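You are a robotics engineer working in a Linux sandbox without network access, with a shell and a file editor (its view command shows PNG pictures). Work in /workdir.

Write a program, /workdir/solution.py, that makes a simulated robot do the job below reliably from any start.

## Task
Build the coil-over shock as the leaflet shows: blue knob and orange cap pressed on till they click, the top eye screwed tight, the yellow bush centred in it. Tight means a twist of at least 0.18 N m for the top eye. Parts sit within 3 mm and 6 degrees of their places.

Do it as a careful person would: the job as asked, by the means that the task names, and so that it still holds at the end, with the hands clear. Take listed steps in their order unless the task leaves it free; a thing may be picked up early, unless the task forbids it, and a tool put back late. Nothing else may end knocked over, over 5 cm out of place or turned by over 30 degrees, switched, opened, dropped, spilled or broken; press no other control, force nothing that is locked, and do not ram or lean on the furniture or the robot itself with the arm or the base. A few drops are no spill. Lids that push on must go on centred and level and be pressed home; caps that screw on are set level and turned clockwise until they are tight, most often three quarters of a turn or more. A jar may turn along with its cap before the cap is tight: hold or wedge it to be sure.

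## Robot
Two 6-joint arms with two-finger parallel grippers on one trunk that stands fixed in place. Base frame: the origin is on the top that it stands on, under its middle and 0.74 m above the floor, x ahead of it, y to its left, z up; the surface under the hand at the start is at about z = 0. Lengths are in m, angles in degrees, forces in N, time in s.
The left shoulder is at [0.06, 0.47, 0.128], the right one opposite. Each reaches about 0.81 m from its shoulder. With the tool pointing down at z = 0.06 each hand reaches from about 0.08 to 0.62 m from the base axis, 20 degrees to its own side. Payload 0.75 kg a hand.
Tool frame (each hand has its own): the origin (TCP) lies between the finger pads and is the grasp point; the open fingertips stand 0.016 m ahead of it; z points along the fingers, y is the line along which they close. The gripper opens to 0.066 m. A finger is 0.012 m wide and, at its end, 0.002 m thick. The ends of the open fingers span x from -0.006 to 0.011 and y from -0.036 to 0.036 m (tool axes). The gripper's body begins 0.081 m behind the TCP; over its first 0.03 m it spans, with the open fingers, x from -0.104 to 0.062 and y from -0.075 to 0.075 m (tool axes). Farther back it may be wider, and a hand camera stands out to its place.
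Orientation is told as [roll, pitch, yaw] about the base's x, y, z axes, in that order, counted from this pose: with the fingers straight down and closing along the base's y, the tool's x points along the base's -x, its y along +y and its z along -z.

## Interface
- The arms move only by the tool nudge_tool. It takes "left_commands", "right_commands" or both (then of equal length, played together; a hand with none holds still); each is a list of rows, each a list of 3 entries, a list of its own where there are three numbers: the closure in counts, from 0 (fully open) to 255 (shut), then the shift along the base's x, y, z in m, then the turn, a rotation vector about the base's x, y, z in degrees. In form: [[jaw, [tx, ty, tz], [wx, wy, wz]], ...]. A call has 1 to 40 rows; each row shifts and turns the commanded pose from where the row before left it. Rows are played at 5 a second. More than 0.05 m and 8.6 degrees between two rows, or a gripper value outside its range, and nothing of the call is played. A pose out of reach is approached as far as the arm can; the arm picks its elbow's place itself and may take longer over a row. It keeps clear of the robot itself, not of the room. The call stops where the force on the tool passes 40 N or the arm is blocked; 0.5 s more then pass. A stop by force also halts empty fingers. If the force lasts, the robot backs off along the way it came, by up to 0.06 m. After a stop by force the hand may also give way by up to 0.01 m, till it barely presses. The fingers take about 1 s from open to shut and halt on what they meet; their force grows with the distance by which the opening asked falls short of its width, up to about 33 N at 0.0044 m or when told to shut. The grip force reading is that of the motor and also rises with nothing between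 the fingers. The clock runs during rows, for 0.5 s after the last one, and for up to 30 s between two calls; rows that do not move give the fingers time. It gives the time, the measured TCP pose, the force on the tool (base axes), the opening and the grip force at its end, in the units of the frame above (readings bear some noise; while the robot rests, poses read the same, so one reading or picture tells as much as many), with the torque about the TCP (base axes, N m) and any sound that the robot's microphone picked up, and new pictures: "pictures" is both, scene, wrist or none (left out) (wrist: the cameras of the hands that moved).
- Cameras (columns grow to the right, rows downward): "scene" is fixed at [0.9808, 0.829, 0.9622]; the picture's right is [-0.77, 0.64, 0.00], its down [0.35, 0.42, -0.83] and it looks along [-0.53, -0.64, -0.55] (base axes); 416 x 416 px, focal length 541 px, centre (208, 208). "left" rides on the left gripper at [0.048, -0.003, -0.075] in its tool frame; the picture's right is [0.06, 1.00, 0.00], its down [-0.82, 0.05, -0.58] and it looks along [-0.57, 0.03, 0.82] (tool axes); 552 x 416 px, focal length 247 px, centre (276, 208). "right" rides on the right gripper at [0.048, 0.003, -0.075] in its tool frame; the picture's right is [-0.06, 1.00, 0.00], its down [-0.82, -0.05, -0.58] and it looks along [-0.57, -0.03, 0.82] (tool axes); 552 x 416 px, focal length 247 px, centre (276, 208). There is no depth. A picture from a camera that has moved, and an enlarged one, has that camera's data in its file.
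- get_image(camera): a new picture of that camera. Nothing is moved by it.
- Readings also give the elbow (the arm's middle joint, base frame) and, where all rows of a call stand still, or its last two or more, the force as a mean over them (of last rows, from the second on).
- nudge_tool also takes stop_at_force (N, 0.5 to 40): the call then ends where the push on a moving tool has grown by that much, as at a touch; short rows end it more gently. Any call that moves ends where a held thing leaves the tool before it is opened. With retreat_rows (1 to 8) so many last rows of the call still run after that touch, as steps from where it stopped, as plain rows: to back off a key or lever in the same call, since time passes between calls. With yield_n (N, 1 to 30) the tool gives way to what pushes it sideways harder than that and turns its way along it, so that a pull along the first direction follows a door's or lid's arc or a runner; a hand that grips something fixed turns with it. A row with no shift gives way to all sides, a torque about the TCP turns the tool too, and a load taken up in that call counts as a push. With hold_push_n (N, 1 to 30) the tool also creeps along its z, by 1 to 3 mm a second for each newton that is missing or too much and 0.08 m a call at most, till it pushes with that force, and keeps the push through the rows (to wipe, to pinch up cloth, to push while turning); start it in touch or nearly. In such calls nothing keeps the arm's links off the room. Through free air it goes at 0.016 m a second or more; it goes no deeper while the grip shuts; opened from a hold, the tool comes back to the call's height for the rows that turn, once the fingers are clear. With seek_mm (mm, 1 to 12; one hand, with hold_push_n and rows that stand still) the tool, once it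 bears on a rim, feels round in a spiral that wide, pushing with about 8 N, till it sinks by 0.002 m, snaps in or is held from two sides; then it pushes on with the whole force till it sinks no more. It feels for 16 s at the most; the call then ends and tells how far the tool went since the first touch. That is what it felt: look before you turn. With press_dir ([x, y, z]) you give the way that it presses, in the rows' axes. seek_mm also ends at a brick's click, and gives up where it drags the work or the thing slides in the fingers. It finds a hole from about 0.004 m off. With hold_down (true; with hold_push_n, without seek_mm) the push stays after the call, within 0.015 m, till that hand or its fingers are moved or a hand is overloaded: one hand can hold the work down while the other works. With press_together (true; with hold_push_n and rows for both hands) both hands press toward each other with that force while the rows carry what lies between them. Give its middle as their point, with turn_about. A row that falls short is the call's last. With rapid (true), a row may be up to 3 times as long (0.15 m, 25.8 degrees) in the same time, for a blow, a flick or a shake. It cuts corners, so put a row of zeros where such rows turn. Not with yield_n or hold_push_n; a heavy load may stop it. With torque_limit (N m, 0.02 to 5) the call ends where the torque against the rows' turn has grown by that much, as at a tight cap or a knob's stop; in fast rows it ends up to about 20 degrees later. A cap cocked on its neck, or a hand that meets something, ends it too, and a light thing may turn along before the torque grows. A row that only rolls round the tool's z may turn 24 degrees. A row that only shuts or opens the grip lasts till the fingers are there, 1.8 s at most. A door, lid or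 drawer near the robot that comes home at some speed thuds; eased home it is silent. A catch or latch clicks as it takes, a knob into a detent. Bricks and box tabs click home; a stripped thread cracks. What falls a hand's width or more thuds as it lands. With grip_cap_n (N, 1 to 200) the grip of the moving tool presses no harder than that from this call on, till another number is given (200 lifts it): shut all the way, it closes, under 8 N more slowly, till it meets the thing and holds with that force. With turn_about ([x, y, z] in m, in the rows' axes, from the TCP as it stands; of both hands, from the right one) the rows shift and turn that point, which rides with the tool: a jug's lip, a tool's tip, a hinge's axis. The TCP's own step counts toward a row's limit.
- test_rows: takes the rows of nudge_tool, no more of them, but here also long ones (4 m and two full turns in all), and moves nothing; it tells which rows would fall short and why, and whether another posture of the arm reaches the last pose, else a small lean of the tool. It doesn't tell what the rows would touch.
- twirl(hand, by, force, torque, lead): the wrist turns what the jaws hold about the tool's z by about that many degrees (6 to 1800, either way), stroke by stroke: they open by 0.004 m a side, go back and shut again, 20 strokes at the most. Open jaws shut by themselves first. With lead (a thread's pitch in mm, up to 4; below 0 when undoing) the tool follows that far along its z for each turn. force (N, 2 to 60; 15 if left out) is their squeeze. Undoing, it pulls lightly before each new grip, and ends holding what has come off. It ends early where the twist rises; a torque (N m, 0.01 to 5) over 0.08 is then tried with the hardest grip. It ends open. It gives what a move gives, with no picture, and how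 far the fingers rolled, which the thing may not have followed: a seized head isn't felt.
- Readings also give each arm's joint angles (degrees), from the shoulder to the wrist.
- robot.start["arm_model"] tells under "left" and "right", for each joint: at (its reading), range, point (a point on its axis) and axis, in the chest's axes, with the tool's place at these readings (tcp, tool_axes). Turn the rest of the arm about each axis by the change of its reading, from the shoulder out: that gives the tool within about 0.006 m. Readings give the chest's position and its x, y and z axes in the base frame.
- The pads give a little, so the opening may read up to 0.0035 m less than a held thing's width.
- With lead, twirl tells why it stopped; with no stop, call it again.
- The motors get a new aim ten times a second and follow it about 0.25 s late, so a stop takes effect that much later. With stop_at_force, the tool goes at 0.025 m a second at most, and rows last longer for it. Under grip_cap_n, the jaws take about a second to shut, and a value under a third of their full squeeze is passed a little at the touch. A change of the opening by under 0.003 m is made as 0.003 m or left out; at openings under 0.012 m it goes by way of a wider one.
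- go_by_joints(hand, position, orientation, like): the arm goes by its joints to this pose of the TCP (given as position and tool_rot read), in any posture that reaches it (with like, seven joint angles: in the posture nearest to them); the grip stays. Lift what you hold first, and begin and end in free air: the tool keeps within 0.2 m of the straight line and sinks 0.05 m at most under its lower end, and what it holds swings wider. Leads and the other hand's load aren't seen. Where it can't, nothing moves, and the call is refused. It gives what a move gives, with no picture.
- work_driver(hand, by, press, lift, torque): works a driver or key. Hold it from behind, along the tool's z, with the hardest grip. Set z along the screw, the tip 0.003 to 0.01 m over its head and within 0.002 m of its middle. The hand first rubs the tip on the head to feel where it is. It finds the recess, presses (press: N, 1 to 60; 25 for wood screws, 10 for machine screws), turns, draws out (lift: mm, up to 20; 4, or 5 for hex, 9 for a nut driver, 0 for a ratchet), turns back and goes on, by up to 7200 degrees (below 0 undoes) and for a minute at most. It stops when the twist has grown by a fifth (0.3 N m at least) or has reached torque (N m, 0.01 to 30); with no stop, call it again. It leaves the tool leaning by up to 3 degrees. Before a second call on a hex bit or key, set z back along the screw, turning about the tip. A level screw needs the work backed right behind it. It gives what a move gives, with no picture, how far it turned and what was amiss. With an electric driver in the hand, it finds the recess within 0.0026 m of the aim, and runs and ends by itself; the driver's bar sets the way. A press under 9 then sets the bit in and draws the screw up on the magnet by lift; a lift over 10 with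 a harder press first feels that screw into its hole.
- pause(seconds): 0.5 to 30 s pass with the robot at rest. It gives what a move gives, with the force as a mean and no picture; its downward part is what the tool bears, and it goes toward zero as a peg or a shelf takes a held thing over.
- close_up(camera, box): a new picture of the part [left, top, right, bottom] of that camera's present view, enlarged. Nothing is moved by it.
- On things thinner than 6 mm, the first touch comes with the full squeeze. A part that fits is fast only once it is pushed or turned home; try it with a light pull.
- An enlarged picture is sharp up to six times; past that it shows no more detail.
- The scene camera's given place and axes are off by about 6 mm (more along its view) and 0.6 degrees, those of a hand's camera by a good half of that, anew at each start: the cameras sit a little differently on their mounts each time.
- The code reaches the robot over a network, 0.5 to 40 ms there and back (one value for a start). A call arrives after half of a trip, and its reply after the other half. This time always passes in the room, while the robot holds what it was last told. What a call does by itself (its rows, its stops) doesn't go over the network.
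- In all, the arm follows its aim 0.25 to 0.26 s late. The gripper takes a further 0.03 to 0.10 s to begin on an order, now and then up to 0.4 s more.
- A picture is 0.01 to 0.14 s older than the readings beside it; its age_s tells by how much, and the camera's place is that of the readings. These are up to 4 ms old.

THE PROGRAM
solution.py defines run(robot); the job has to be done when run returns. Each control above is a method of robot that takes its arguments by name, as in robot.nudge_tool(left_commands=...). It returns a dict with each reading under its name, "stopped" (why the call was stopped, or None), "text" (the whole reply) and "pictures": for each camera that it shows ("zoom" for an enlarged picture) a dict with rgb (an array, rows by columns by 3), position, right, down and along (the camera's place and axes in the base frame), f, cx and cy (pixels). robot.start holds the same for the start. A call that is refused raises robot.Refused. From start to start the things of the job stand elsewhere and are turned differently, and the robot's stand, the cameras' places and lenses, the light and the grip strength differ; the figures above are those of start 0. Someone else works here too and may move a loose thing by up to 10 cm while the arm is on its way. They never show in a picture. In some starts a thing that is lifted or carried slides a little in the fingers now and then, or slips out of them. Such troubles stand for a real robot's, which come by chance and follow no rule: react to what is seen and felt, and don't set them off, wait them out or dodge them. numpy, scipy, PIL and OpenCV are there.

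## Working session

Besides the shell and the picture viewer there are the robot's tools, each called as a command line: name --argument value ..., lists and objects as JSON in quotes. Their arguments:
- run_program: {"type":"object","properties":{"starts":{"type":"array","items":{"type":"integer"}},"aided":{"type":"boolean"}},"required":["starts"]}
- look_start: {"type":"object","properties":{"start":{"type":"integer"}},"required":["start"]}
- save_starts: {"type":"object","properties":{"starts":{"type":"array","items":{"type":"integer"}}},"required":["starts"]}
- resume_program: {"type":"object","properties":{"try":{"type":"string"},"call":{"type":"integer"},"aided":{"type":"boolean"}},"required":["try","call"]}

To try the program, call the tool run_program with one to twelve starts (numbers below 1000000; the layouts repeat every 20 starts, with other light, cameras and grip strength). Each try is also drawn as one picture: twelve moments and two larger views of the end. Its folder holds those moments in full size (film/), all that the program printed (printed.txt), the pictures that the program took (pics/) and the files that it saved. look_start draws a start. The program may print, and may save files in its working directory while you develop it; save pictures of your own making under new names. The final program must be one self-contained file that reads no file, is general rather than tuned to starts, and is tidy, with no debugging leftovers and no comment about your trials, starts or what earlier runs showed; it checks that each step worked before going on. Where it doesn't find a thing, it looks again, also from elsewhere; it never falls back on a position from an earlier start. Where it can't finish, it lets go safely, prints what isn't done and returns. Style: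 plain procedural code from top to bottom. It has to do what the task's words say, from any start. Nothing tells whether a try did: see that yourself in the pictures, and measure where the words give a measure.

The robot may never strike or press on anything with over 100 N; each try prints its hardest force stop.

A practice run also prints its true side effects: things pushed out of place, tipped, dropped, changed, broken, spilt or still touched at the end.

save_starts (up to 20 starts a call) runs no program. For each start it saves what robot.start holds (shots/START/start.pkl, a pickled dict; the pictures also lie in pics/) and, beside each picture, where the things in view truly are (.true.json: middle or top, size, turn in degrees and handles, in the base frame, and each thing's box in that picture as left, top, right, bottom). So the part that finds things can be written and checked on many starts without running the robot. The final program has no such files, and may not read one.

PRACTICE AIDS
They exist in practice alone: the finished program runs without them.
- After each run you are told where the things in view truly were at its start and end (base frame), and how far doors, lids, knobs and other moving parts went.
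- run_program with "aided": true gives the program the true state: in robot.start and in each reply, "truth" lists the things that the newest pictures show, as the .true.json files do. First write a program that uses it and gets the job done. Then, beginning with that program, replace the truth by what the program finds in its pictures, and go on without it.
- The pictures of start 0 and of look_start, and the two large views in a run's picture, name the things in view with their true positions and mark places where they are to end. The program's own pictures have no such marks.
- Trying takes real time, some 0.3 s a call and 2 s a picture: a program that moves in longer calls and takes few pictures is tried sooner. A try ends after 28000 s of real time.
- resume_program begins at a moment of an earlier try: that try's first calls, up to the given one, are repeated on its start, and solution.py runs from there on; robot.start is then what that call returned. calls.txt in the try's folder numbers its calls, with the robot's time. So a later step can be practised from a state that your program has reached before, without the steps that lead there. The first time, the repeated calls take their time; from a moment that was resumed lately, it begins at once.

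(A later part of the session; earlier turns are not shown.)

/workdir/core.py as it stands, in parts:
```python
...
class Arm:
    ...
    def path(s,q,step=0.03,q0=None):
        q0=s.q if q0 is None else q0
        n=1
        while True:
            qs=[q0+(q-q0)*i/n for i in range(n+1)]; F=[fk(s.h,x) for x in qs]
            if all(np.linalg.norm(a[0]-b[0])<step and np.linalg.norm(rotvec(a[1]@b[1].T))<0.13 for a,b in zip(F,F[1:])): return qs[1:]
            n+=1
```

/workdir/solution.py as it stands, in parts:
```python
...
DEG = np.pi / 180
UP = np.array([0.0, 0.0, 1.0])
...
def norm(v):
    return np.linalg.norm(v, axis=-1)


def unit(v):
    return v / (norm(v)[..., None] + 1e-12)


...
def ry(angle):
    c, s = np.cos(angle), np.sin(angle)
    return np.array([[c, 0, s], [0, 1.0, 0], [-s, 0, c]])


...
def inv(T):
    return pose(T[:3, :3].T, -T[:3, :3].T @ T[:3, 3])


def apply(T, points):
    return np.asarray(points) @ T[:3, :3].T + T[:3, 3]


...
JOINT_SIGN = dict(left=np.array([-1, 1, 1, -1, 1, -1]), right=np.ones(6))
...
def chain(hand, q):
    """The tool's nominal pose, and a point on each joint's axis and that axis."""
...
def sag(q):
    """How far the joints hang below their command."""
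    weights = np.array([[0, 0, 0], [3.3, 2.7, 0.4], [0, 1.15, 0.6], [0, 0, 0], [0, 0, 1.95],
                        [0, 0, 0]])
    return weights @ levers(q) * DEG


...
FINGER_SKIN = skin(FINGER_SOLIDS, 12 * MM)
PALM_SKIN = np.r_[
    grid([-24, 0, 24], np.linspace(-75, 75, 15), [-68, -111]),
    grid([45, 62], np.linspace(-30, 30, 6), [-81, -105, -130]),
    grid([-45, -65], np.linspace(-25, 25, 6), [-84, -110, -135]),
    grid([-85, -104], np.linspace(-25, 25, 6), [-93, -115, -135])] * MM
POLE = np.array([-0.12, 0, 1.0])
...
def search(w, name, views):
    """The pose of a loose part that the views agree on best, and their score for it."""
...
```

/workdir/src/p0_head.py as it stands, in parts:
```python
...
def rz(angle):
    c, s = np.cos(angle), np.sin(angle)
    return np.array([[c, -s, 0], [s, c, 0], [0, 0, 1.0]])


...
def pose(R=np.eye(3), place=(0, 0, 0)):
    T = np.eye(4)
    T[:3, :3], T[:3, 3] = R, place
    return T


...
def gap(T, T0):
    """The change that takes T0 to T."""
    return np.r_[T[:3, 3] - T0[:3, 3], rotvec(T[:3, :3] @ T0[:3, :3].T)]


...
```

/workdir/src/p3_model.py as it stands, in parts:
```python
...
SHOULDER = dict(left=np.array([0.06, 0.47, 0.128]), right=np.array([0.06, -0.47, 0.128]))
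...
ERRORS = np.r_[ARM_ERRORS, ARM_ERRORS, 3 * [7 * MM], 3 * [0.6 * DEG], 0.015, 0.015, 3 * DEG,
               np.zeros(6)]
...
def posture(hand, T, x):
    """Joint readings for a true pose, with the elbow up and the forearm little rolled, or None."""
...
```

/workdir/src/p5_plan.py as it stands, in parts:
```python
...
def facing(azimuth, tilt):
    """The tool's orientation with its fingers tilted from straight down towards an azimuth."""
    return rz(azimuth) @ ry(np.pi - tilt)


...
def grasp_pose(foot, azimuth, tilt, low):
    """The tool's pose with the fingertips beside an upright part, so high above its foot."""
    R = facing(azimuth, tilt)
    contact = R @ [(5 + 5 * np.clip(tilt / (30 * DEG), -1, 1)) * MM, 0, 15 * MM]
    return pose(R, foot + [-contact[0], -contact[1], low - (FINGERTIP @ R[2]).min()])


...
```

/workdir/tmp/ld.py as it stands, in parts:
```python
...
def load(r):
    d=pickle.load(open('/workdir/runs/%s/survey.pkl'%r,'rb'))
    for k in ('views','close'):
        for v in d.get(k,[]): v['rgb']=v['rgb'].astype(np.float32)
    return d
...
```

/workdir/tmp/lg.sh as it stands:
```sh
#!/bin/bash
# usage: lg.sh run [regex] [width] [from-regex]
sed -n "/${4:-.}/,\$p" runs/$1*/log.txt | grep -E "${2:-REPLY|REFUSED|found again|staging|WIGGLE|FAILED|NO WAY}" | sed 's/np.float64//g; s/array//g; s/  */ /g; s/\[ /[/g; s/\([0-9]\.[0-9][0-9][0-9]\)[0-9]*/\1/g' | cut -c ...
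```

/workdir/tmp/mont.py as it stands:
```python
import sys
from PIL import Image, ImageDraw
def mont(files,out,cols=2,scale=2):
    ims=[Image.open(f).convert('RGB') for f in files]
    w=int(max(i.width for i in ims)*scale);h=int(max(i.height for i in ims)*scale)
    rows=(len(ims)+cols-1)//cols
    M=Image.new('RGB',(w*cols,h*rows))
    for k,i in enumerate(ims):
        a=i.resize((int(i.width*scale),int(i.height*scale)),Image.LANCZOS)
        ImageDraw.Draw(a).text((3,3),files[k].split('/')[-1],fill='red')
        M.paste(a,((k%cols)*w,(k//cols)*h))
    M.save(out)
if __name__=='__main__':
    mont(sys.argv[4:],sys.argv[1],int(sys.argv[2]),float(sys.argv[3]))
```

View /workdir/tmp/m.png

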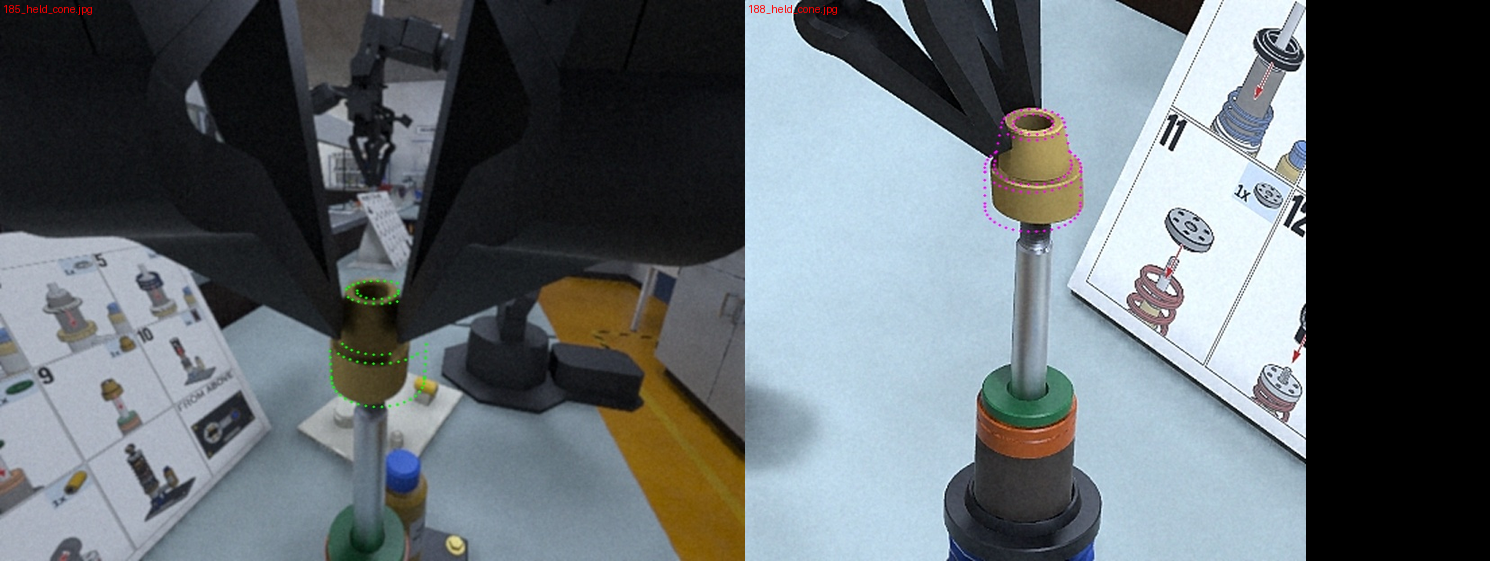

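```bash
cd /workdir && cat > tmp/t15.py <<'E'
import sys,re; sys.path.insert(0,'/workdir')
from solution import *
def qs(run,c,hand):
    for l in open(f'runs/{run}/raw.txt'):
        if l.startswith(f'c{c} '): return np.delete(eval(re.search(hand+r'_joint angles: (\[[^]]*\])',l)[1]),2)*JOINT_SIGN[hand]*DEG
for c in (372,376,400):
    q=qs('030_start5',c,'left'); q=q-sag(q)
    T=chain('left',q)[0]; finger=FINGER_SKIN+[0,0.027,0]; P=apply(T,np.r_[finger,finger*[1,-1,1],PALM_SKIN])
    r=norm(P[:,:2]-[0.06,0.47]); print(q/DEG)
    for lo,hi in ((0,0.04),(0.04,0.08),(0.08,0.12),(0.12,0.2)):
        k=np.flatnonzero((P[:,2]>lo)&(P[:,2]<hi)); k=k[r[k].argmin()]; print('  ',r[k].round(3),P[k]*1e3,apply(inv(T),P[k])*1e3)
E
python3 tmp/t15.py; tmp/lg.sh 030_start6 'plan|travel|mounted|pushed|measured|STEP|lowered|observed' 170 'STEP heldbush'; for s in 0 2 5; do tmp/lg.sh 030_start$s 'pushed|measured|lowered|strokes|WIG' 170 'STEP oneye'; done
```

```text
[-101.6   -10.71  150.41   35.9    63.1  -140.9 ]
   0.142 [108.5  337.06  37.23] [15.33 36.33 -4.67]
   0.117 [ 74.8  353.59  67.72] [ 20.  61. -46.]
   0.102 [ 92.83 373.95 111.03] [-24.  75. -68.]
   0.103 [ 68.57 367.59 145.96] [ -24.   75. -111.]
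[-101.6   -10.71  150.41   35.9    63.1  -140.9 ]
   0.142 [108.5  337.06  37.23] [15.33 36.33 -4.67]
   0.117 [ 74.8  353.59  67.72] [ 20.  61. -46.]
   0.102 [ 92.83 373.95 111.03] [-24.  75. -68.]
   0.103 [ 68.57 367.59 145.96] [ -24.   75. -111.]
[ -96.8   -10.02  150.41   36.6    62.3  -141.6 ]
   0.144 [120.32 339.26  34.75] [15.33 36.33 -4.67]
   0.119 [ 85.3  353.27  65.01] [ 20.  61. -46.]
   0.103 [101.5  375.25 108.26] [-24.  75. -68.]
   0.104 [ 77.68 367.2  143.15] [ -24.   75. -111.]
 786.1 c581 ======== STEP heldbush
 786.1 c581 travel left [0.19 -0.08 0.27] (8, ([-54.09, 31.1 , 76.8 , 77.16, -82.26, 17.95]))
 796.4 c591 observed [4.32 9.35 26.81] [-0.58 0.53]
 796.4 c591 travel left [0.19 -0.08 0.28] (4, ([-56.05, 33.35, 51.45, -69.61, 87.05, 144.89]))
 798.8 c592 travel left [0.19 -0.08 0.28] (6, ([-56.05, 33.35, 51.45, -69.61, 87.05, 144.89]))
 807.6 c600 observed [-0.87 -9.11 30.73] [-1.4 -0.44]
 807.6 c600 travel left [0.19 -0.08 0.27] (7, ([-54.19, 30.51, 77.68, 76.81, -80.8 , 18.6 ]))
 818.8 c609 observed [1.5 11.14 29.71] [0.59 1. ]
 822.3 c614 observed [0.8 -0.24 13.27] [-0.34 -0.11]
 824.5 c615 lowered 0.003 [0.88 -3.16 10.15] [11.3 -8.8 -0.6]
 829.5 c618 observed [0.44 0.2 3.53] [-1.03 0.24]
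 832.0 c619 lowered -0.007 [0.44 0.33 -6.64] [7.6 -8.4 -0.6]
 835.6 c621 ======== STEP onbush
 835.6 c623 see#271 scene mounted bush OK sc0.69 rk1.19 su5.2 n90 [10.09 -0.33 -0.5 0.26 2.69 0.41]
 835.6 c623 see#272 left mounted bush OK sc0.75 rk1.35 su4.0 n79 [9.65 -0.5 -0.42 0.23 2.14 -0.41]
 835.6 c623 measured bush [9.97 9.71]
 835.6 c623 push plan bush ((0.044), (-0.262), (-0.016))
 837.8 c624 travel left [0.19 -0.08 0.27] (3, ([-54.59, 34.07, 76.77, 70.14, -84.85, 28.9 ]))
 846.7 c632 pushed 0 -0.167 [6.6 -10.2 -2.5]
 848.1 c635 see#275 scene mounted bush OK sc0.76 rk1.33 su0.4 n121 [-1.79 0.64 -0.11 0.05 0.56 0.66]
 848.1 c635 see#276 left mounted bush OK sc0.78 rk1.25 su0.3 n31 [-0.76 0.68 0.12 -0. 0.05 0.63]
 848.1 c635 measured bush [-1.74 -0.81]
 848.1 c635 push plan bush None
 630.6 c547 strokes right 0.0 180.0
 801.8 c594 REPLY nudge_tool stopped in row 27 (right hand): the torque grew by the amount asked; the commanded pose is now the measured one
 848.1 c638 lowered 0.003 [-0.36 0.35 4.32] [-0.3 11.7 -7.6]
 850.6 c641 lowered -0.007 [-0.25 0.35 -6.64] [-0.9 11.6 -6.4]
 854.5 c645 measured bush [10.27 11.77]
 866.7 c654 pushed 0 -0.127 [-1.2 9.7 -6. ]
 868.1 c657 measured bush [-0.14 1.04]
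 694.1 c608 strokes left 0.0 180.0
 867.9 c655 REPLY nudge_tool stopped in row 18 (left hand): the torque grew by the amount asked; the commanded pose is now the measured one
 932.5 c713 lowered 0.003 [0.36 -1.63 7.77] [7.1 6.3 1.5]
 932.5 c713 WIGGLE
 939.9 c717 lowered -0.007 [0.16 -0.68 -6.48] [2.4 1.7 -4.3]
 943.6 c721 measured bush [9.3 10.77]
 954.7 c729 pushed 0 -0.320 [5.1 5.9 -3. ]
 956.1 c732 measured bush [-0.9 -0.72]
 591.9 c523 strokes right 8.0 90.0
 814.2 c615 REPLY nudge_tool stopped in row 7 (right hand): the torque grew by the amount asked; the commanded pose is now the measured one
 864.4 c664 lowered 0.003 [-0.18 0.12 4.34] [-1.6 -7.8 -3.9]
 866.9 c667 lowered -0.006 [-0.01 -0.06 -5.48] [-3.3 -13. -6.5]
 870.5 c671 measured bush [12.79 13.79]
 884.6 c682 pushed 0 2.016 [-2.9 -9.1 -3.7]
 886.0 c683 pushed 3 0.457 [-2.7 -7.2 -3.5]
 887.3 c686 measured bush [-0.13 0.35]
```

```bash
cd /workdir && for s in 0 2 5 6; do echo "== $s"; tmp/lg.sh 030_start$s 'eye at' 100 'STEP oneye' | sed -n '1p;4p' | tr '\n' ' '; tmp/lg.sh 030_start$s 'stroke ' 200 'STEP oneye' | awk '{s+=$5; n++} END {print "turned",s,n}'; tmp/lg.sh 030_start$s 'twist' 200 'STEP oneye' | awk '{printf "%s ", $(NF-1)} END {print ""}'; done; tmp/lg.sh 030_start5 'stroke ' 140 'STEP oneye' | sed -n '1,3p;17,22p'; python3 - <<'E'
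import json,glob,numpy as np
for s in range(20):
    t={}
    for f in glob.glob(f'shots/{s}/pics/*.true.json'): t.update({x['name']:x for x in json.load(open(f))['things']})
    e=t['top eye']; a=np.radians(e['yaw']); R=np.array([[np.cos(a),np.sin(a)],[-np.sin(a),np.cos(a)]])
    print(s,*[(R@(np.array(t[n]['centre'][:2])-e['centre'][:2])*1e3).round() for n in ('thrust seat','travel packer','eye bush','spring board') if n in t], t.get('spring board',{}).get('size'), end=' | ' if s%2==0 else '\n')
E
```

```text
== 0
 630.6 c548 eye at 249.341 -81.052  817.9 c609 eye at 244.411 88.686 turned 1445.94 9
0.13] 0.25] 0.22] 0.27] 0.35] 0.35] 0.39] ] 0.44] 0.47] 
== 2
 694.1 c609 eye at 249.354 -6.346  884.0 c670 eye at 244.419 -16.657 turned 1442.33 9
0.13] 0.19] ] 0.19] 0.24] 0.27] 0.31] 0.37] 0.41] 0.45] 
== 5
 591.9 c524 eye at 249.274 75.197  835.6 c636 eye at 244.306 64.980 turned 1431.85 17
0.15] 0.16] 0.22] ] 0.24] 0.26] 0.25] ] ] 0.37] 0.35] 0.38] 0.42] 0.44] 
== 6
 577.2 c501 eye at 249.439 6.615  770.9 c568 eye at 244.692 -5.802 turned 1433.13 9
0.13] 0.18] 0.16] ] 0.18] 0.18] 0.27] 0.28] 0.29] 0.33] 0.36] 0.37] 0.38] 0.42] 0.54] 
 604.1 c532 stroke True 43.312 [171.69 -12.24 284.01] [-2.4 -16.1 -5.3] [0.36 0. 0.06] 0.030
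 617.3 c537 stroke True 90.060 [171.6 -12.15 284.24] [-1.9 -14.7 -10.9] [0.35 0.04 0.07] 0.019
 632.7 c545 stroke True 89.828 [171.2 -12.56 284.92] [-2.1 -15.6 -6.3] [0.34 0.09 0.11] 0.030
 814.2 c615 stroke False 38.369 [171.12 -12.03 278.88] [-2.5 -10.3 -4.5] [0.23 -0.03 -0.15] 0.030
0 [-99. -15.] [-100.  -91.] [  0. -80.] None | 1 [-100.  -15.] [-101.  -90.] [ -1. -80.] [-51. -45.] [0.2, 0.15, 0.027]
2 [-100.  -16.] [-100.  -92.] [  0. -80.] [-50. -46.] [0.2, 0.15, 0.027] | 3 [-100.  -16.] [-100.  -92.] [  0. -80.] [-50. -46.] [0.2, 0.15, 0.027]
4 [-100.  -15.] [-100.  -91.] [  1. -80.] None | 5 [-100.  -14.] [-101.  -91.] [ -1. -81.] [-50. -45.] [0.2, 0.15, 0.027]
6 [-100.  -15.] [-101.  -91.] [ -0. -80.] None | 7 [-100.  -15.] [-100.  -91.] [  0. -80.] [-50. -45.] [0.2, 0.15, 0.027]
8 [-100.  -16.] [-100.  -92.] [  0. -80.] [-50. -46.] [0.2, 0.15, 0.027] | 9 [-99. -16.] [-100.  -92.] [  1. -80.] [-50. -46.] [0.2, 0.15, 0.027]
10 [-100.  -15.] [-100.  -91.] [ -0. -80.] None | 11 [-100.  -16.] [-99. -92.] [  0. -80.] [-50. -46.] [0.2, 0.15, 0.027]
12 [-100.  -15.] [-99. -91.] [  0. -80.] [-50. -45.] [0.2, 0.15, 0.027] | 13 [-100.  -15.] [-100.  -90.] [  0. -80.] [-50. -45.] [0.2, 0.15, 0.027]
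14 [-100.  -16.] [  0. -81.] None | 15 [-99. -15.] [-99. -91.] [  1. -80.] [-49. -45.] [0.2, 0.15, 0.027]
16 [-100.  -15.] [-100.  -91.] [ -0. -81.] None | 17 [-100.  -15.] [-100.  -91.] [ -0. -80.] None
18 [-100.  -15.] [-100.  -91.] [ -0. -80.] [-50. -46.] [0.2, 0.15, 0.027] | 19 [-99. -15.] [-100.  -91.] [  1. -80.] [-50. -45.] [0.2, 0.15, 0.027]
```

```bash
cd /workdir && tmp/lg.sh 030_start4 'seat' 150 | head -12; tmp/lg.sh 030_start6 'eye' 150 | head -12; grep -h " NO " runs/030*/log.txt | awk '{k=$4" "$5" "($6=="NO"?"":$6); c[k]++} END {for (k in c) printf "%s:%d; ", k, c[k]}'; echo; grep -h "WIGGLE\|STEP" runs/030*/log.txt | awk '/STEP/{s=$5} /WIGGLE/{c[s]++} END {for (k in c) printf "%s:%d; ", k, c[k]}'; echo; grep -h "measured" runs/030*/log.txt | grep -v REPLY | cut -c13- | sed 's/measured//; s/  */ /g' | sort | tr '\n' ';'
```

```text
 26.3 c31 candidate seat [0. 0.2 0.02] 3.078 1.333 [(0.84), (0.81)]
 26.3 c31 candidate seat [0.32 -0.12 0.02] 2.076 0.194 [(0.16), (0.06)]
 26.3 c31 candidate seat [0.32 -0.34 0.02] 1.950 0.172 [(0.11), (0.09)]
 26.3 c31 found seat 1.333 [2.51 198.91 22. ]
 193.2 c153 ======== STEP seat
 199.7 c157 plan seat {'hand': 'left', 'azimuth': (-4.083), 'tilt': 0.785, 'low': (-0.002), 'ease': (0.364)}
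 207.2 c163 see#87 left seat OK sc0.43 rk0.76 su8.1 n292 [-0.31 3.93 -2.25 -0.36 -0.96 0.01]
 208.7 c165 see#88 left seat NO sc0.35 rk0.64 su1.2 n310 [-0.65 1.21 -0.38 -0.28 -0.29 -0. ]
 216.7 c174 candidate seat [0. 0.2 0.02] 2.380 1.306 [(0.81), (0.8)]
 216.7 c174 found again seat 1.306 [4.32 198.62 22. ]
 216.7 c174 plan seat {'hand': 'left', 'azimuth': (0.338), 'tilt': 0.785, 'low': (-0.002), 'ease': (0.343)}
 224.7 c180 see#89 left seat OK sc0.54 rk0.95 su0.5 n318 [-1.36 0.32 0.4 -0.11 -0.18 -0. ]
 25.6 c30 candidate eye [-0.1 0.04 0.02] 2.668 0.815 [(0.5), (0.43)]
 25.6 c30 candidate eye [-0.1 0. 0.02] 2.381 0.891 [(0.57), (0.46)]
 25.6 c30 candidate eye [-0.1 -0.07 0.02] 2.047 0.669 [(0.51), (0.41)]
 25.6 c30 found eye 0.891 [-105.33 2.71 22. ]
 513.2 c446 ======== STEP eye
 526.1 c459 candidate eye [-0.01 0.28 0. ] 0.993 1.324 [(0.8)]
 526.1 c459 candidate eye [-0.01 0.24 0.02] 0.838 1.330 [(0.78)]
 526.1 c459 candidate eye [0. -0.19 0. ] 0.755 0.343 [(0.32), (0.1)]
 526.1 c459 found again eye 1.330 [-7.88 245.97 22. ]
 534.0 c463 plan eye {'hand': 'left', 'azimuth': (1.927), 'tilt': 0.610, 'low': (0.026), 'ease': (0.751)}
 540.7 c469 see#219 left eye OK sc0.85 rk1.56 su2.4 n107 [0.49 -1.34 -1.13 -0.01 -0.26 2.94]
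 542.2 c471 see#220 left eye OK sc0.90 rk1.63 su0.4 n122 [0.22 -0.17 -0.39 -0.07 -0.05 0.07]
left coupler :1; scene held eye:3; scene held packer:10; scene held coupler:9; left eye :5; right eye :1; right knob :2; scene held seat:11; scene held cap:6; right jig :37; left jig :40; scene mounted coupler:1; scene eye :1; scene held knob:6; scene held cone:33; left seat :1; scene jig :28; 
heldpacker:1; heldknob:2; heldeye:3; heldbush:2; heldcone:14; 
 bush [ 9.3 10.77]; bush [-0.13 0.35]; bush [-0.14 1.04]; bush [-0.9 -0.72]; bush [-1.74 -0.81]; bush [10.27 11.77]; bush [12.79 13.79]; bush [9.97 9.71]; cap [0.26 0.25]; cap [0.3 0.67]; cap [0.33 0.27]; cap [0.37 0.27]; cap [0.57 0.62]; cone [ 0.1 -0.4]; cone [ 0.89 -0.62]; cone [-0.01 0.19]; cone [-0.22 -0.6 ]; cone [0.35 0.45]; coupler [ 0.18 -0.68]; coupler [-0.47 -0.63]; coupler [-0.59 0.24]; coupler [-0.65 -0. ]; coupler [-1.05]; helper [0.21 0.2 ]; helper [0.29 0.55]; helper [1.04 0.43]; helper [1.05 0.59]; helper [1.14 0.19]; knob [ 0.26 -0.07]; knob [0.39 0.26]; knob [0.57 0.86]; packer [0.13 0.74]; packer [0.15 0.81]; packer [0.19 0.65]; packer [0.31 0.11]; packer [0.62 0.74]; perch [ 0.28 -0.94]; perch [-0.02 -0.7 ]; perch [-0.14 -0.95]; perch [-0.23 -0.89]; perch [-0.26 -0.86]; ring [-0.28 -0.21]; ring [-0.31 -1.22]; ring [-0.34 -0.75]; ring [-0.39 -0.55]; ring [-0.51 -0.04]; seat [-0.03 -0.63]; seat [-0.37 -0.11]; seat [-0.39 0.29]; seat [-0.46 -0.29]; seat [-0.62 -0.95]; spring [-0.18 0.5 ]; spring [0.46 0.06]; spring [0.95 0.53]; spring [1. 0.22]; spring [1.1 0.52];easured knob [ 0.74 -0.1 ];easured knob [0.41 0.04];
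```

```bash
cd /workdir && python3 tmp/mont.py tmp/m.png 2 0.8 runs/030_start4/see/087_* runs/030_start4/see/088_* runs/030_start4/see/089_* runs/030_start4/see/090_*; tmp/lg.sh 030_start6 'eye' 150 | head -3;  tmp/lg.sh 030_start6 '.' 150 | head -60 | grep -E "found|candidate eye"
```

```text
 25.6 c30 candidate eye [-0.1 0.04 0.02] 2.668 0.815 [(0.5), (0.43)]
 25.6 c30 candidate eye [-0.1 0. 0.02] 2.381 0.891 [(0.57), (0.46)]
 25.6 c30 candidate eye [-0.1 -0.07 0.02] 2.047 0.669 [(0.51), (0.41)]
 25.6 c30 found spring 1.340 [20.9 -284.22 0. ]
```

View /workdir/tmp/m.png

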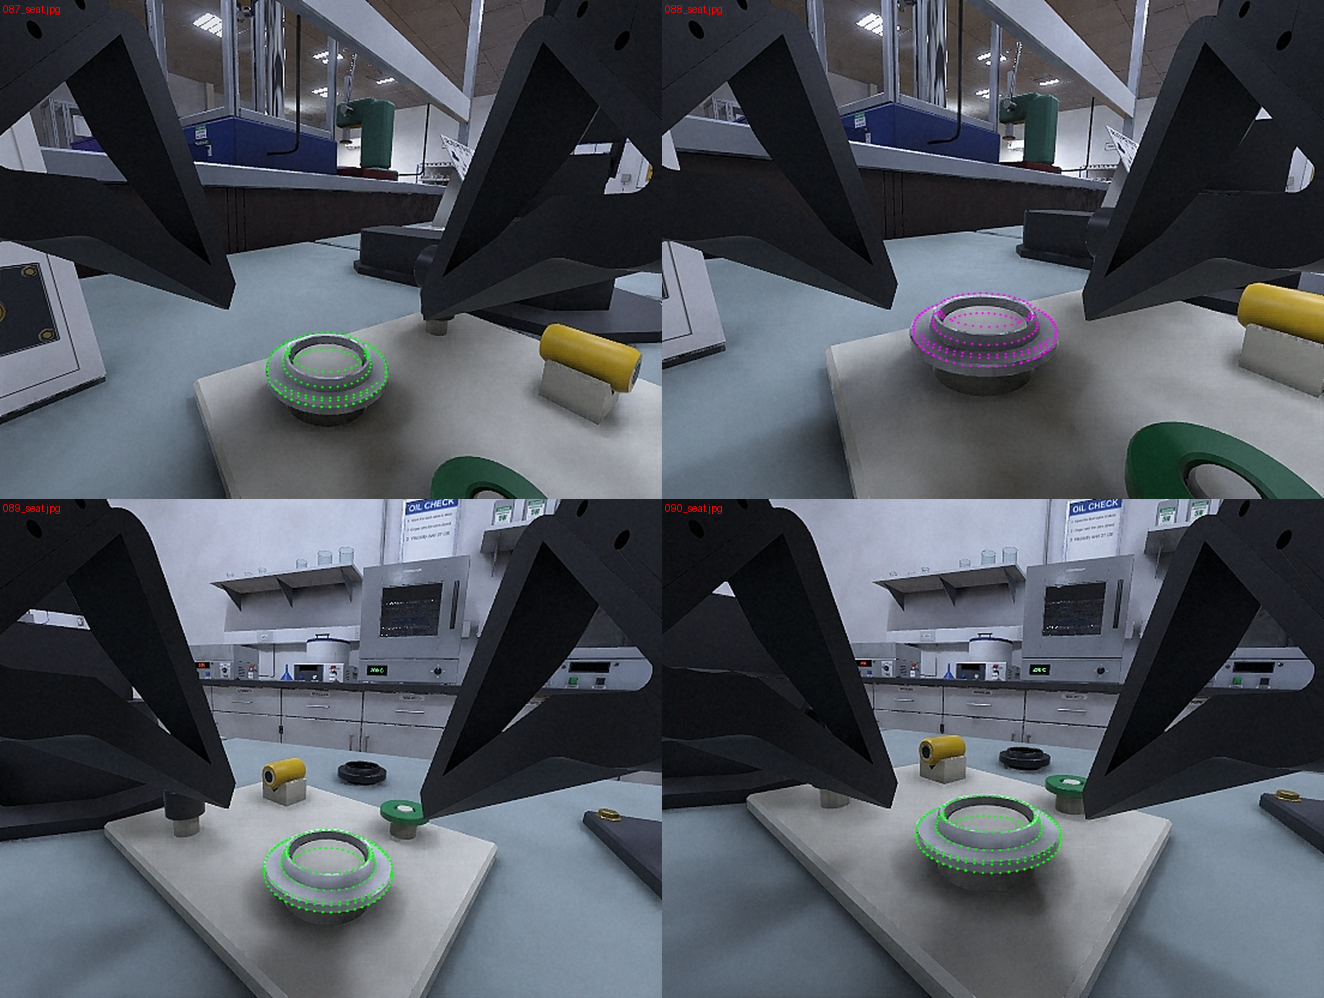

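```bash
cd /workdir && cat > exp.py <<'E'
import pickle
r = w['robot']; hand='left'; rng=np.random.default_rng(1); out=[]
q0 = w[hand]['command'].copy(); x0=np.zeros(len(ERRORS))
while len(out)<500:
    if len(out)%3:
        foot=SHOULDER[hand]*[1,1,0]+rz(rng.uniform(-175,-10)*DEG)@[rng.uniform(0.12,0.24),0,0]
        T=grasp_pose(foot,rng.uniform(-np.pi,np.pi),rng.uniform(-25,55)*DEG,0.004)
    else:
        T=pose(facing(rng.uniform(-np.pi,np.pi),rng.uniform(-20,70)*DEG),[rng.uniform(-0.1,0.17),rng.uniform(-0.1,0.2),rng.uniform(0.02,0.4)])
    q=posture(hand,T,x0)
    if q is None: continue
    path=np.linspace(q0,q,31); rows=[]
    for a,b in zip(path,path[1:]):
        st=gap(chain(hand,b)[0],chain(hand,a)[0]); rows.append([0,st[:3].tolist(),(st[3:]/DEG).tolist()])
    try: t=r.test_rows(left_commands=rows)['text']
    except r.Refused as e: t='REF '+str(e)
    out.append((path,t))
pickle.dump(out,open('probe.pkl','wb'))
E
ls runs/030_start2/state_knob*; echo "$(ls /workdir/runs/030_start2/state_knob*) /workdir/exp.py" > resume.txt
```

```text
runs/030_start2/state_knob_31.pkl
```

resume_program --try "030_start2" --call 31

```text
start 2: the program ran to its end; ended at 43 s after 500 calls; force stops 0; side effects: none; picture: runs/031_start2/film.png
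truly, at the start (base frame, m): preload ring middle [-0.009, 0.332, 0.006], turned -72.0 degrees; thrust seat middle [0.198, -0.168, 0.027], turned -81.0 degrees; helper spring middle [0.126, 0.14, 0.014], turned -111.0 degrees; spring coupler middle [0.012, -0.301, 0.009], turned -82.0 degrees; travel packer middle [0.123, -0.18, 0.025], turned -81.0 degrees; bump cone middle [0.093, 0.33, 0.015], turned -99.0 degrees; main spring middle [0.189, 0.242, 0.051], turned -104.0 degrees; top perch middle [0.091, 0.251, 0.007], turned -77.0 degrees; eye bush middle [0.15, -0.277, 0.032], turned -81.0 degrees; body cap middle [0.024, -0.162, 0.006], turned -75.0 degrees; top eye middle [0.229, -0.264, 0.046], turned -81.0 degrees; adjuster knob middle [0.027, 0.104, 0.008], turned -110.0 degrees; leaflet middle [0.416, 0.033, 0.133], turned -97.0 degrees; spring board middle [0.176, -0.222, 0.014], turned -81.0 degrees
truly, at the end (base frame, m): preload ring middle [-0.009, 0.332, 0.006], turned -72.0 degrees; thrust seat middle [0.198, -0.168, 0.027], turned -81.0 degrees; helper spring middle [0.126, 0.14, 0.014], turned -111.0 degrees; spring coupler middle [0.012, -0.301, 0.009], turned -82.0 degrees; travel packer middle [0.123, -0.18, 0.025], turned -81.0 degrees; bump cone middle [0.093, 0.33, 0.015], turned -99.0 degrees; main spring middle [0.189, 0.242, 0.051], turned -104.0 degrees; top perch middle [0.091, 0.251, 0.007], turned -77.0 degrees; eye bush middle [0.15, -0.277, 0.032], turned -81.0 degrees; body cap middle [0.024, -0.162, 0.006], turned -75.0 degrees; top eye middle [0.229, -0.264, 0.046], turned -81.0 degrees; adjuster knob middle [0.027, 0.104, 0.008], turned -110.0 degrees; spring board middle [0.176, -0.222, 0.014], turned -81.0 degrees
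```

```bash
cd /workdir && rm resume.txt; cat > tmp/t16.py <<'E'
import sys,re,pickle,glob,collections; sys.path.insert(0,'/workdir')
from solution import *
D=pickle.load(open(glob.glob('runs/031*/probe.pkl')[0],'rb'))
c=collections.Counter(re.sub(r'[-\d.]+','#',t)[:110] for p,t in D)
for k,v in c.most_common(8): print(v,repr(k))
E
python3 tmp/t16.py
```

```text
282 'every row is in reach'
48 "left hand would fall short: row #, # (row #: the arm would meet the robot's body; short by # m and # degrees; "
44 "left hand would fall short: row # (row #: the arm would meet the robot's body; short by # m and # degrees; no "
38 "left hand would fall short: row #, #, # (row #: the arm would meet the robot's body; short by # m and # degree"
37 "left hand would fall short: row #, #, #, #, # (row #: the arm would meet the robot's body; short by # m and # "
33 "left hand would fall short: row #, #, #, # (row #: the arm would meet the robot's body; short by # m and # deg"
14 "left hand would fall short: row #, #, #, #, #, # (row #: the arm would meet the robot's body; short by # m and"
3 "left hand would fall short: row #, #, #, #, #, #, # (row #: the arm would meet the robot's body; short by # m "
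```

```bash
cd /workdir && cat > tmp/t16.py <<'E'
import sys,re,pickle,glob,collections; sys.path.insert(0,'/workdir')
from solution import *
D=pickle.load(open(glob.glob('runs/031*/probe.pkl')[0],'rb'))
free=[];hit=[]
for p,t in D:
    m=re.search(r'short: row (\d+)',t)
    if m and 'body' not in t: continue
    k=int(m[1]) if m else 31
    free+=list(p[max(1,k-4):k])
    if m: hit.append(p[k])
free=np.array(free);hit=np.array(hit)
finger=FINGER_SKIN+[0,0.033,0]; SK=np.r_[finger,finger*[1,-1,1],PALM_SKIN]
def feats(q):
    T,pts,ax=chain('left',q); P=apply(T,SK); sh,_,el,wr=pts[:4]
    links=np.r_[np.linspace(el,wr,8),np.linspace(wr,apply(T,-0.12*UP),4)]
    def cyl(P,x,y,r,top): return np.maximum(np.hypot(P[:,0]-x,P[:,1]-y)-r,P[:,2]-top).min()
    f={}
    for n,c in dict(plate=(0.06,0.47,0.11,0.025),sh=(0.06,0.47,0.085,0.18),b1=(-0.03,0.47,0.07,0.085),b2=(-0.095,0.47,0.075,0.085),foot=(0,0,0.052,0.06)).items(): f[n]=min(cyl(P,*c),cyl(links,*c)-0.04)
    f['pole']=(norm(np.cross(P,unit(POLE)))-0.03).min(); f['poleL']=(norm(np.cross(links,unit(POLE)))-0.07).min()
    up=np.linspace(sh,sh+(el-sh-0.06*rz(q[0])@ry(q[1])[:,0]),10); f['upper']=norm(P[:,None]-up).min()-0.04
    fo=np.linspace(el,wr-0.05*unit(wr-el),10); f['fore']=norm(P[:,None]-fo).min()-0.03
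    return f
F=[feats(q) for q in free];H=[feats(q) for q in hit]; names=list(F[0])
F=np.array([list(f.values()) for f in F])*1e3;H=np.array([list(f.values()) for f in H])*1e3
print(len(F),len(H),names); print('free min',F.min(0),'\nfree 1%',np.percentile(F,1,axis=0),'\nfree 3%',np.percentile(F,3,axis=0)); print('q3 max',free[:,2].max()/DEG)
o=np.argsort(-H.min(1))
for i in o[:40]: print(names[H[i].argmin()],H[i].min().round(),(hit[i]/DEG).round(),(chain('left',hit[i])[0][:3,3]*1e3).round(),H[i][[1,7]].round())
E
python3 tmp/t16.py
```

```text
2000 218 ['plate', 'sh', 'b1', 'b2', 'foot', 'pole', 'poleL', 'upper', 'fore']
free min [  3.66 -35.9  -10.29 -14.5    0.36 -28.81 -50.02  10.42  -4.1 ] 
free 1% [ 16.3   -7.52   9.32  -1.39  24.96 -24.12  -7.81  39.41  11.32] 
free 3% [21.33  2.22 18.67 11.21 43.69 -8.29 18.69 49.86 17.55]
q3 max 167.62249835299346
sh 24.0 [-137.   -7.  151.   42.   61. -136.] [ 28. 280.  37.] [24. 71.]
sh 21.0 [-76.   0. 150. -45.  68. 143.] [-35. 308.  39.] [21. 73.]
plate 16.0 [ -77.   -6.  154.   47.   55. -141.] [212. 347.  23.] [21. 68.]
plate 16.0 [ -86.    1.  150.   44.   65. -150.] [195. 343.  28.] [21. 69.]
sh 16.0 [-32. -19. 154.  -3.  44.  52.] [205. 372.  20.] [16. 65.]
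sh 15.0 [-123.   -8.  148.   34.   70. -129.] [ 73. 300.  53.] [15. 62.]
sh 15.0 [-60.  -6. 157. -62.  58. 142.] [  8. 263.  37.] [15. 65.]
plate 15.0 [ -40.   -8.  148.   23.   60. -146.] [220. 424.  23.] [17. 68.]
sh 15.0 [ -5. -10. 155. -49.  54. 134.] [205. 335.  30.] [15. 62.]
sh 14.0 [-18. -18. 153.  -4.  44.  73.] [227. 406.  20.] [14. 59.]
sh 13.0 [-29. -18. 150. -11.  54. -44.] [191. 362.  35.] [13. 61.]
sh 13.0 [-113.  -22.  152.   -0.   50.  125.] [ -7. 313.  36.] [13. 60.]
sh 13.0 [-21. -16. 154. -29.  51. -54.] [183. 343.  26.] [13. 58.]
sh 13.0 [  4.  -8. 153. -48.  65. 133.] [204. 345.  48.] [13. 58.]
plate 12.0 [-97. -14. 148.  15.  60.  30.] [ 83. 310.  34.] [15. 64.]
plate 11.0 [ -77.    6.  151.   54.   66. -154.] [235. 367.  28.] [28. 76.]
sh 11.0 [-46. -23. 149.  -8.  60. -35.] [153. 339.  53.] [11. 57.]
sh 11.0 [-108.  -18.  153.   -0.   45.  114.] [  6. 305.  20.] [11. 56.]
sh 11.0 [-133.  -27.  153.    1.   53.  -42.] [-50. 349.  45.] [11. 57.]
plate 11.0 [  7.  -2. 147. -31.  73. 140.] [195. 387.  43.] [12. 57.]
sh 10.0 [-15. -24. 151.  -3.  53.  97.] [221. 418.  45.] [10. 56.]
sh 10.0 [-69.  -9. 147. -24.  68. 137.] [ 40. 313.  43.] [10. 55.]
sh 10.0 [-120.  -24.  149.    2.   56. -113.] [-21. 318.  54.] [10. 55.]
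plate 10.0 [ -98.  -14.  148.   10.   63. -147.] [ 70. 319.  37.] [15. 65.]
sh 10.0 [ -4. -15. 148. -27.  69. 124.] [193. 378.  57.] [10. 55.]
plate 10.0 [-134.    5.  143.   28.   74. -152.] [ 37. 315.  32.] [22. 70.]
sh 10.0 [-10. -14. 157. -44.  48. 125.] [203. 340.  23.] [10. 57.]
sh 10.0 [-71. -19. 154.  -2.  46. -47.] [110. 311.  20.] [10. 61.]
sh 9.0 [ -87.  -24.  155.   -5.   45. -123.] [ 55. 300.  28.] [ 9. 55.]
sh 9.0 [-125.  -16.  147.   20.   66. -127.] [ 27. 314.  52.] [ 9. 54.]
sh 9.0 [-71.  -5. 149. -34.  72. 134.] [ -3. 320.  48.] [ 9. 56.]
sh 9.0 [-65.   0. 150. -39.  70. 145.] [  1. 314.  37.] [ 9. 57.]
sh 8.0 [ -55.  -23.  150.   18.   59. -106.] [195. 369.  55.] [ 8. 54.]
plate 8.0 [-12.  -3. 145. -24.  70. 148.] [176. 367.  35.] [17. 63.]
sh 8.0 [-121.  -22.  152.    6.   54.   40.] [ -8. 325.  36.] [ 8. 56.]
plate 8.0 [-122.    3.  149.   39.   67. -157.] [ 91. 302.  23.] [13. 67.]
sh 8.0 [-107.  -25.  153.  -11.   49.  -95.] [-20. 310.  45.] [ 8. 55.]
sh 8.0 [-85. -23. 153.  -8.  52. 100.] [ 50. 303.  37.] [ 8. 55.]
sh 7.0 [-108.  -22.  154.   -2.   48.   89.] [  5. 312.  28.] [ 7. 53.]
sh 7.0 [-131.  -21.  152.   21.   56.   52.] [  1. 310.  43.] [ 7. 54.]
```

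```bash
cd /workdir && cat >> tmp/t16.py <<'E'
print('----')
okF=F[:,:7].min(1)>3; okH=H[:,:7].min(1)>3
print(okH.sum())
for lo in range(136,168,3):
    print(lo,((free[okF,2]/DEG>=lo)&(free[okF,2]/DEG<lo+3)).sum(),((hit[okH,2]/DEG>=lo)&(hit[okH,2]/DEG<lo+3)).sum(),end=' | ')
print()
for m in (3,8,13,18,23,28): print(m,'missed hits',(H[:,:7].min(1)>m).sum(),'lost free',((F[:,1]<m)&okF).sum(), 'other', [(names[H[i].argmin()],(hit[i]/DEG).round().tolist()) for i in np.flatnonzero((H[:,:7].min(1)>m)&(hit[:,2]<142*DEG))][:3])
sel=okF&(free[:,2]>153*DEG); print(np.c_[free[sel]/DEG,F[sel][:,[1,7,8]]].round()[::3][:14])
E
python3 tmp/t16.py | sed -n '/----/,$p'
```

```text
----
64
136 103 0 | 139 163 0 | 142 202 2 | 145 236 7 | 148 189 22 | 151 128 18 | 154 60 9 | 157 18 4 | 160 6 2 | 163 1 0 | 166 0 0 | 
3 missed hits 64 lost free 0 other []
8 missed hits 33 lost free 53 other []
13 missed hits 11 lost free 127 other []
18 missed hits 2 lost free 213 other []
23 missed hits 1 lost free 324 other []
28 missed hits 0 lost free 440 other []
[[ -36.  -25.  154.   -0.   51.    6.   12.   58.   72.]
 [ -76.  -20.  157.   13.   26.  -30.   23.   76.   88.]
 [ -58.  -21.  153.   -2.   41.   10.   31.   78.   78.]
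 [   7.  -25.  153.  -27.   48.  -78.   14.   60.   80.]
 [-101.  -15.  155.  -71.  -37.   32.   22.  148.   76.]
 [ -84.  -23.  153.   -5.   47. -119.   13.   59.   73.]
 [ -77.  -32.  154.    2.   50.   -8.    8.   59.   72.]
 [ -48.  -18.  159.  -48.   47.  118.    5.   51.   73.]
 [ -39.  -24.  154.    8.   45.  122.   18.   64.   74.]
 [-122.  -20.  154.   -3.   33.    8.   33.   86.   83.]
 [ -49.  -24.  156.   -3.   43.   24.   10.   58.   77.]
 [ -76.  -21.  161.   58.   26.  -89.   13.   73.   89.]
 [ -10.  -14.  154.  -42.   50.  121.   17.   63.   71.]
 [ -23.  -23.  162.  -52.   18.   70.    8.   71.   93.]]
```

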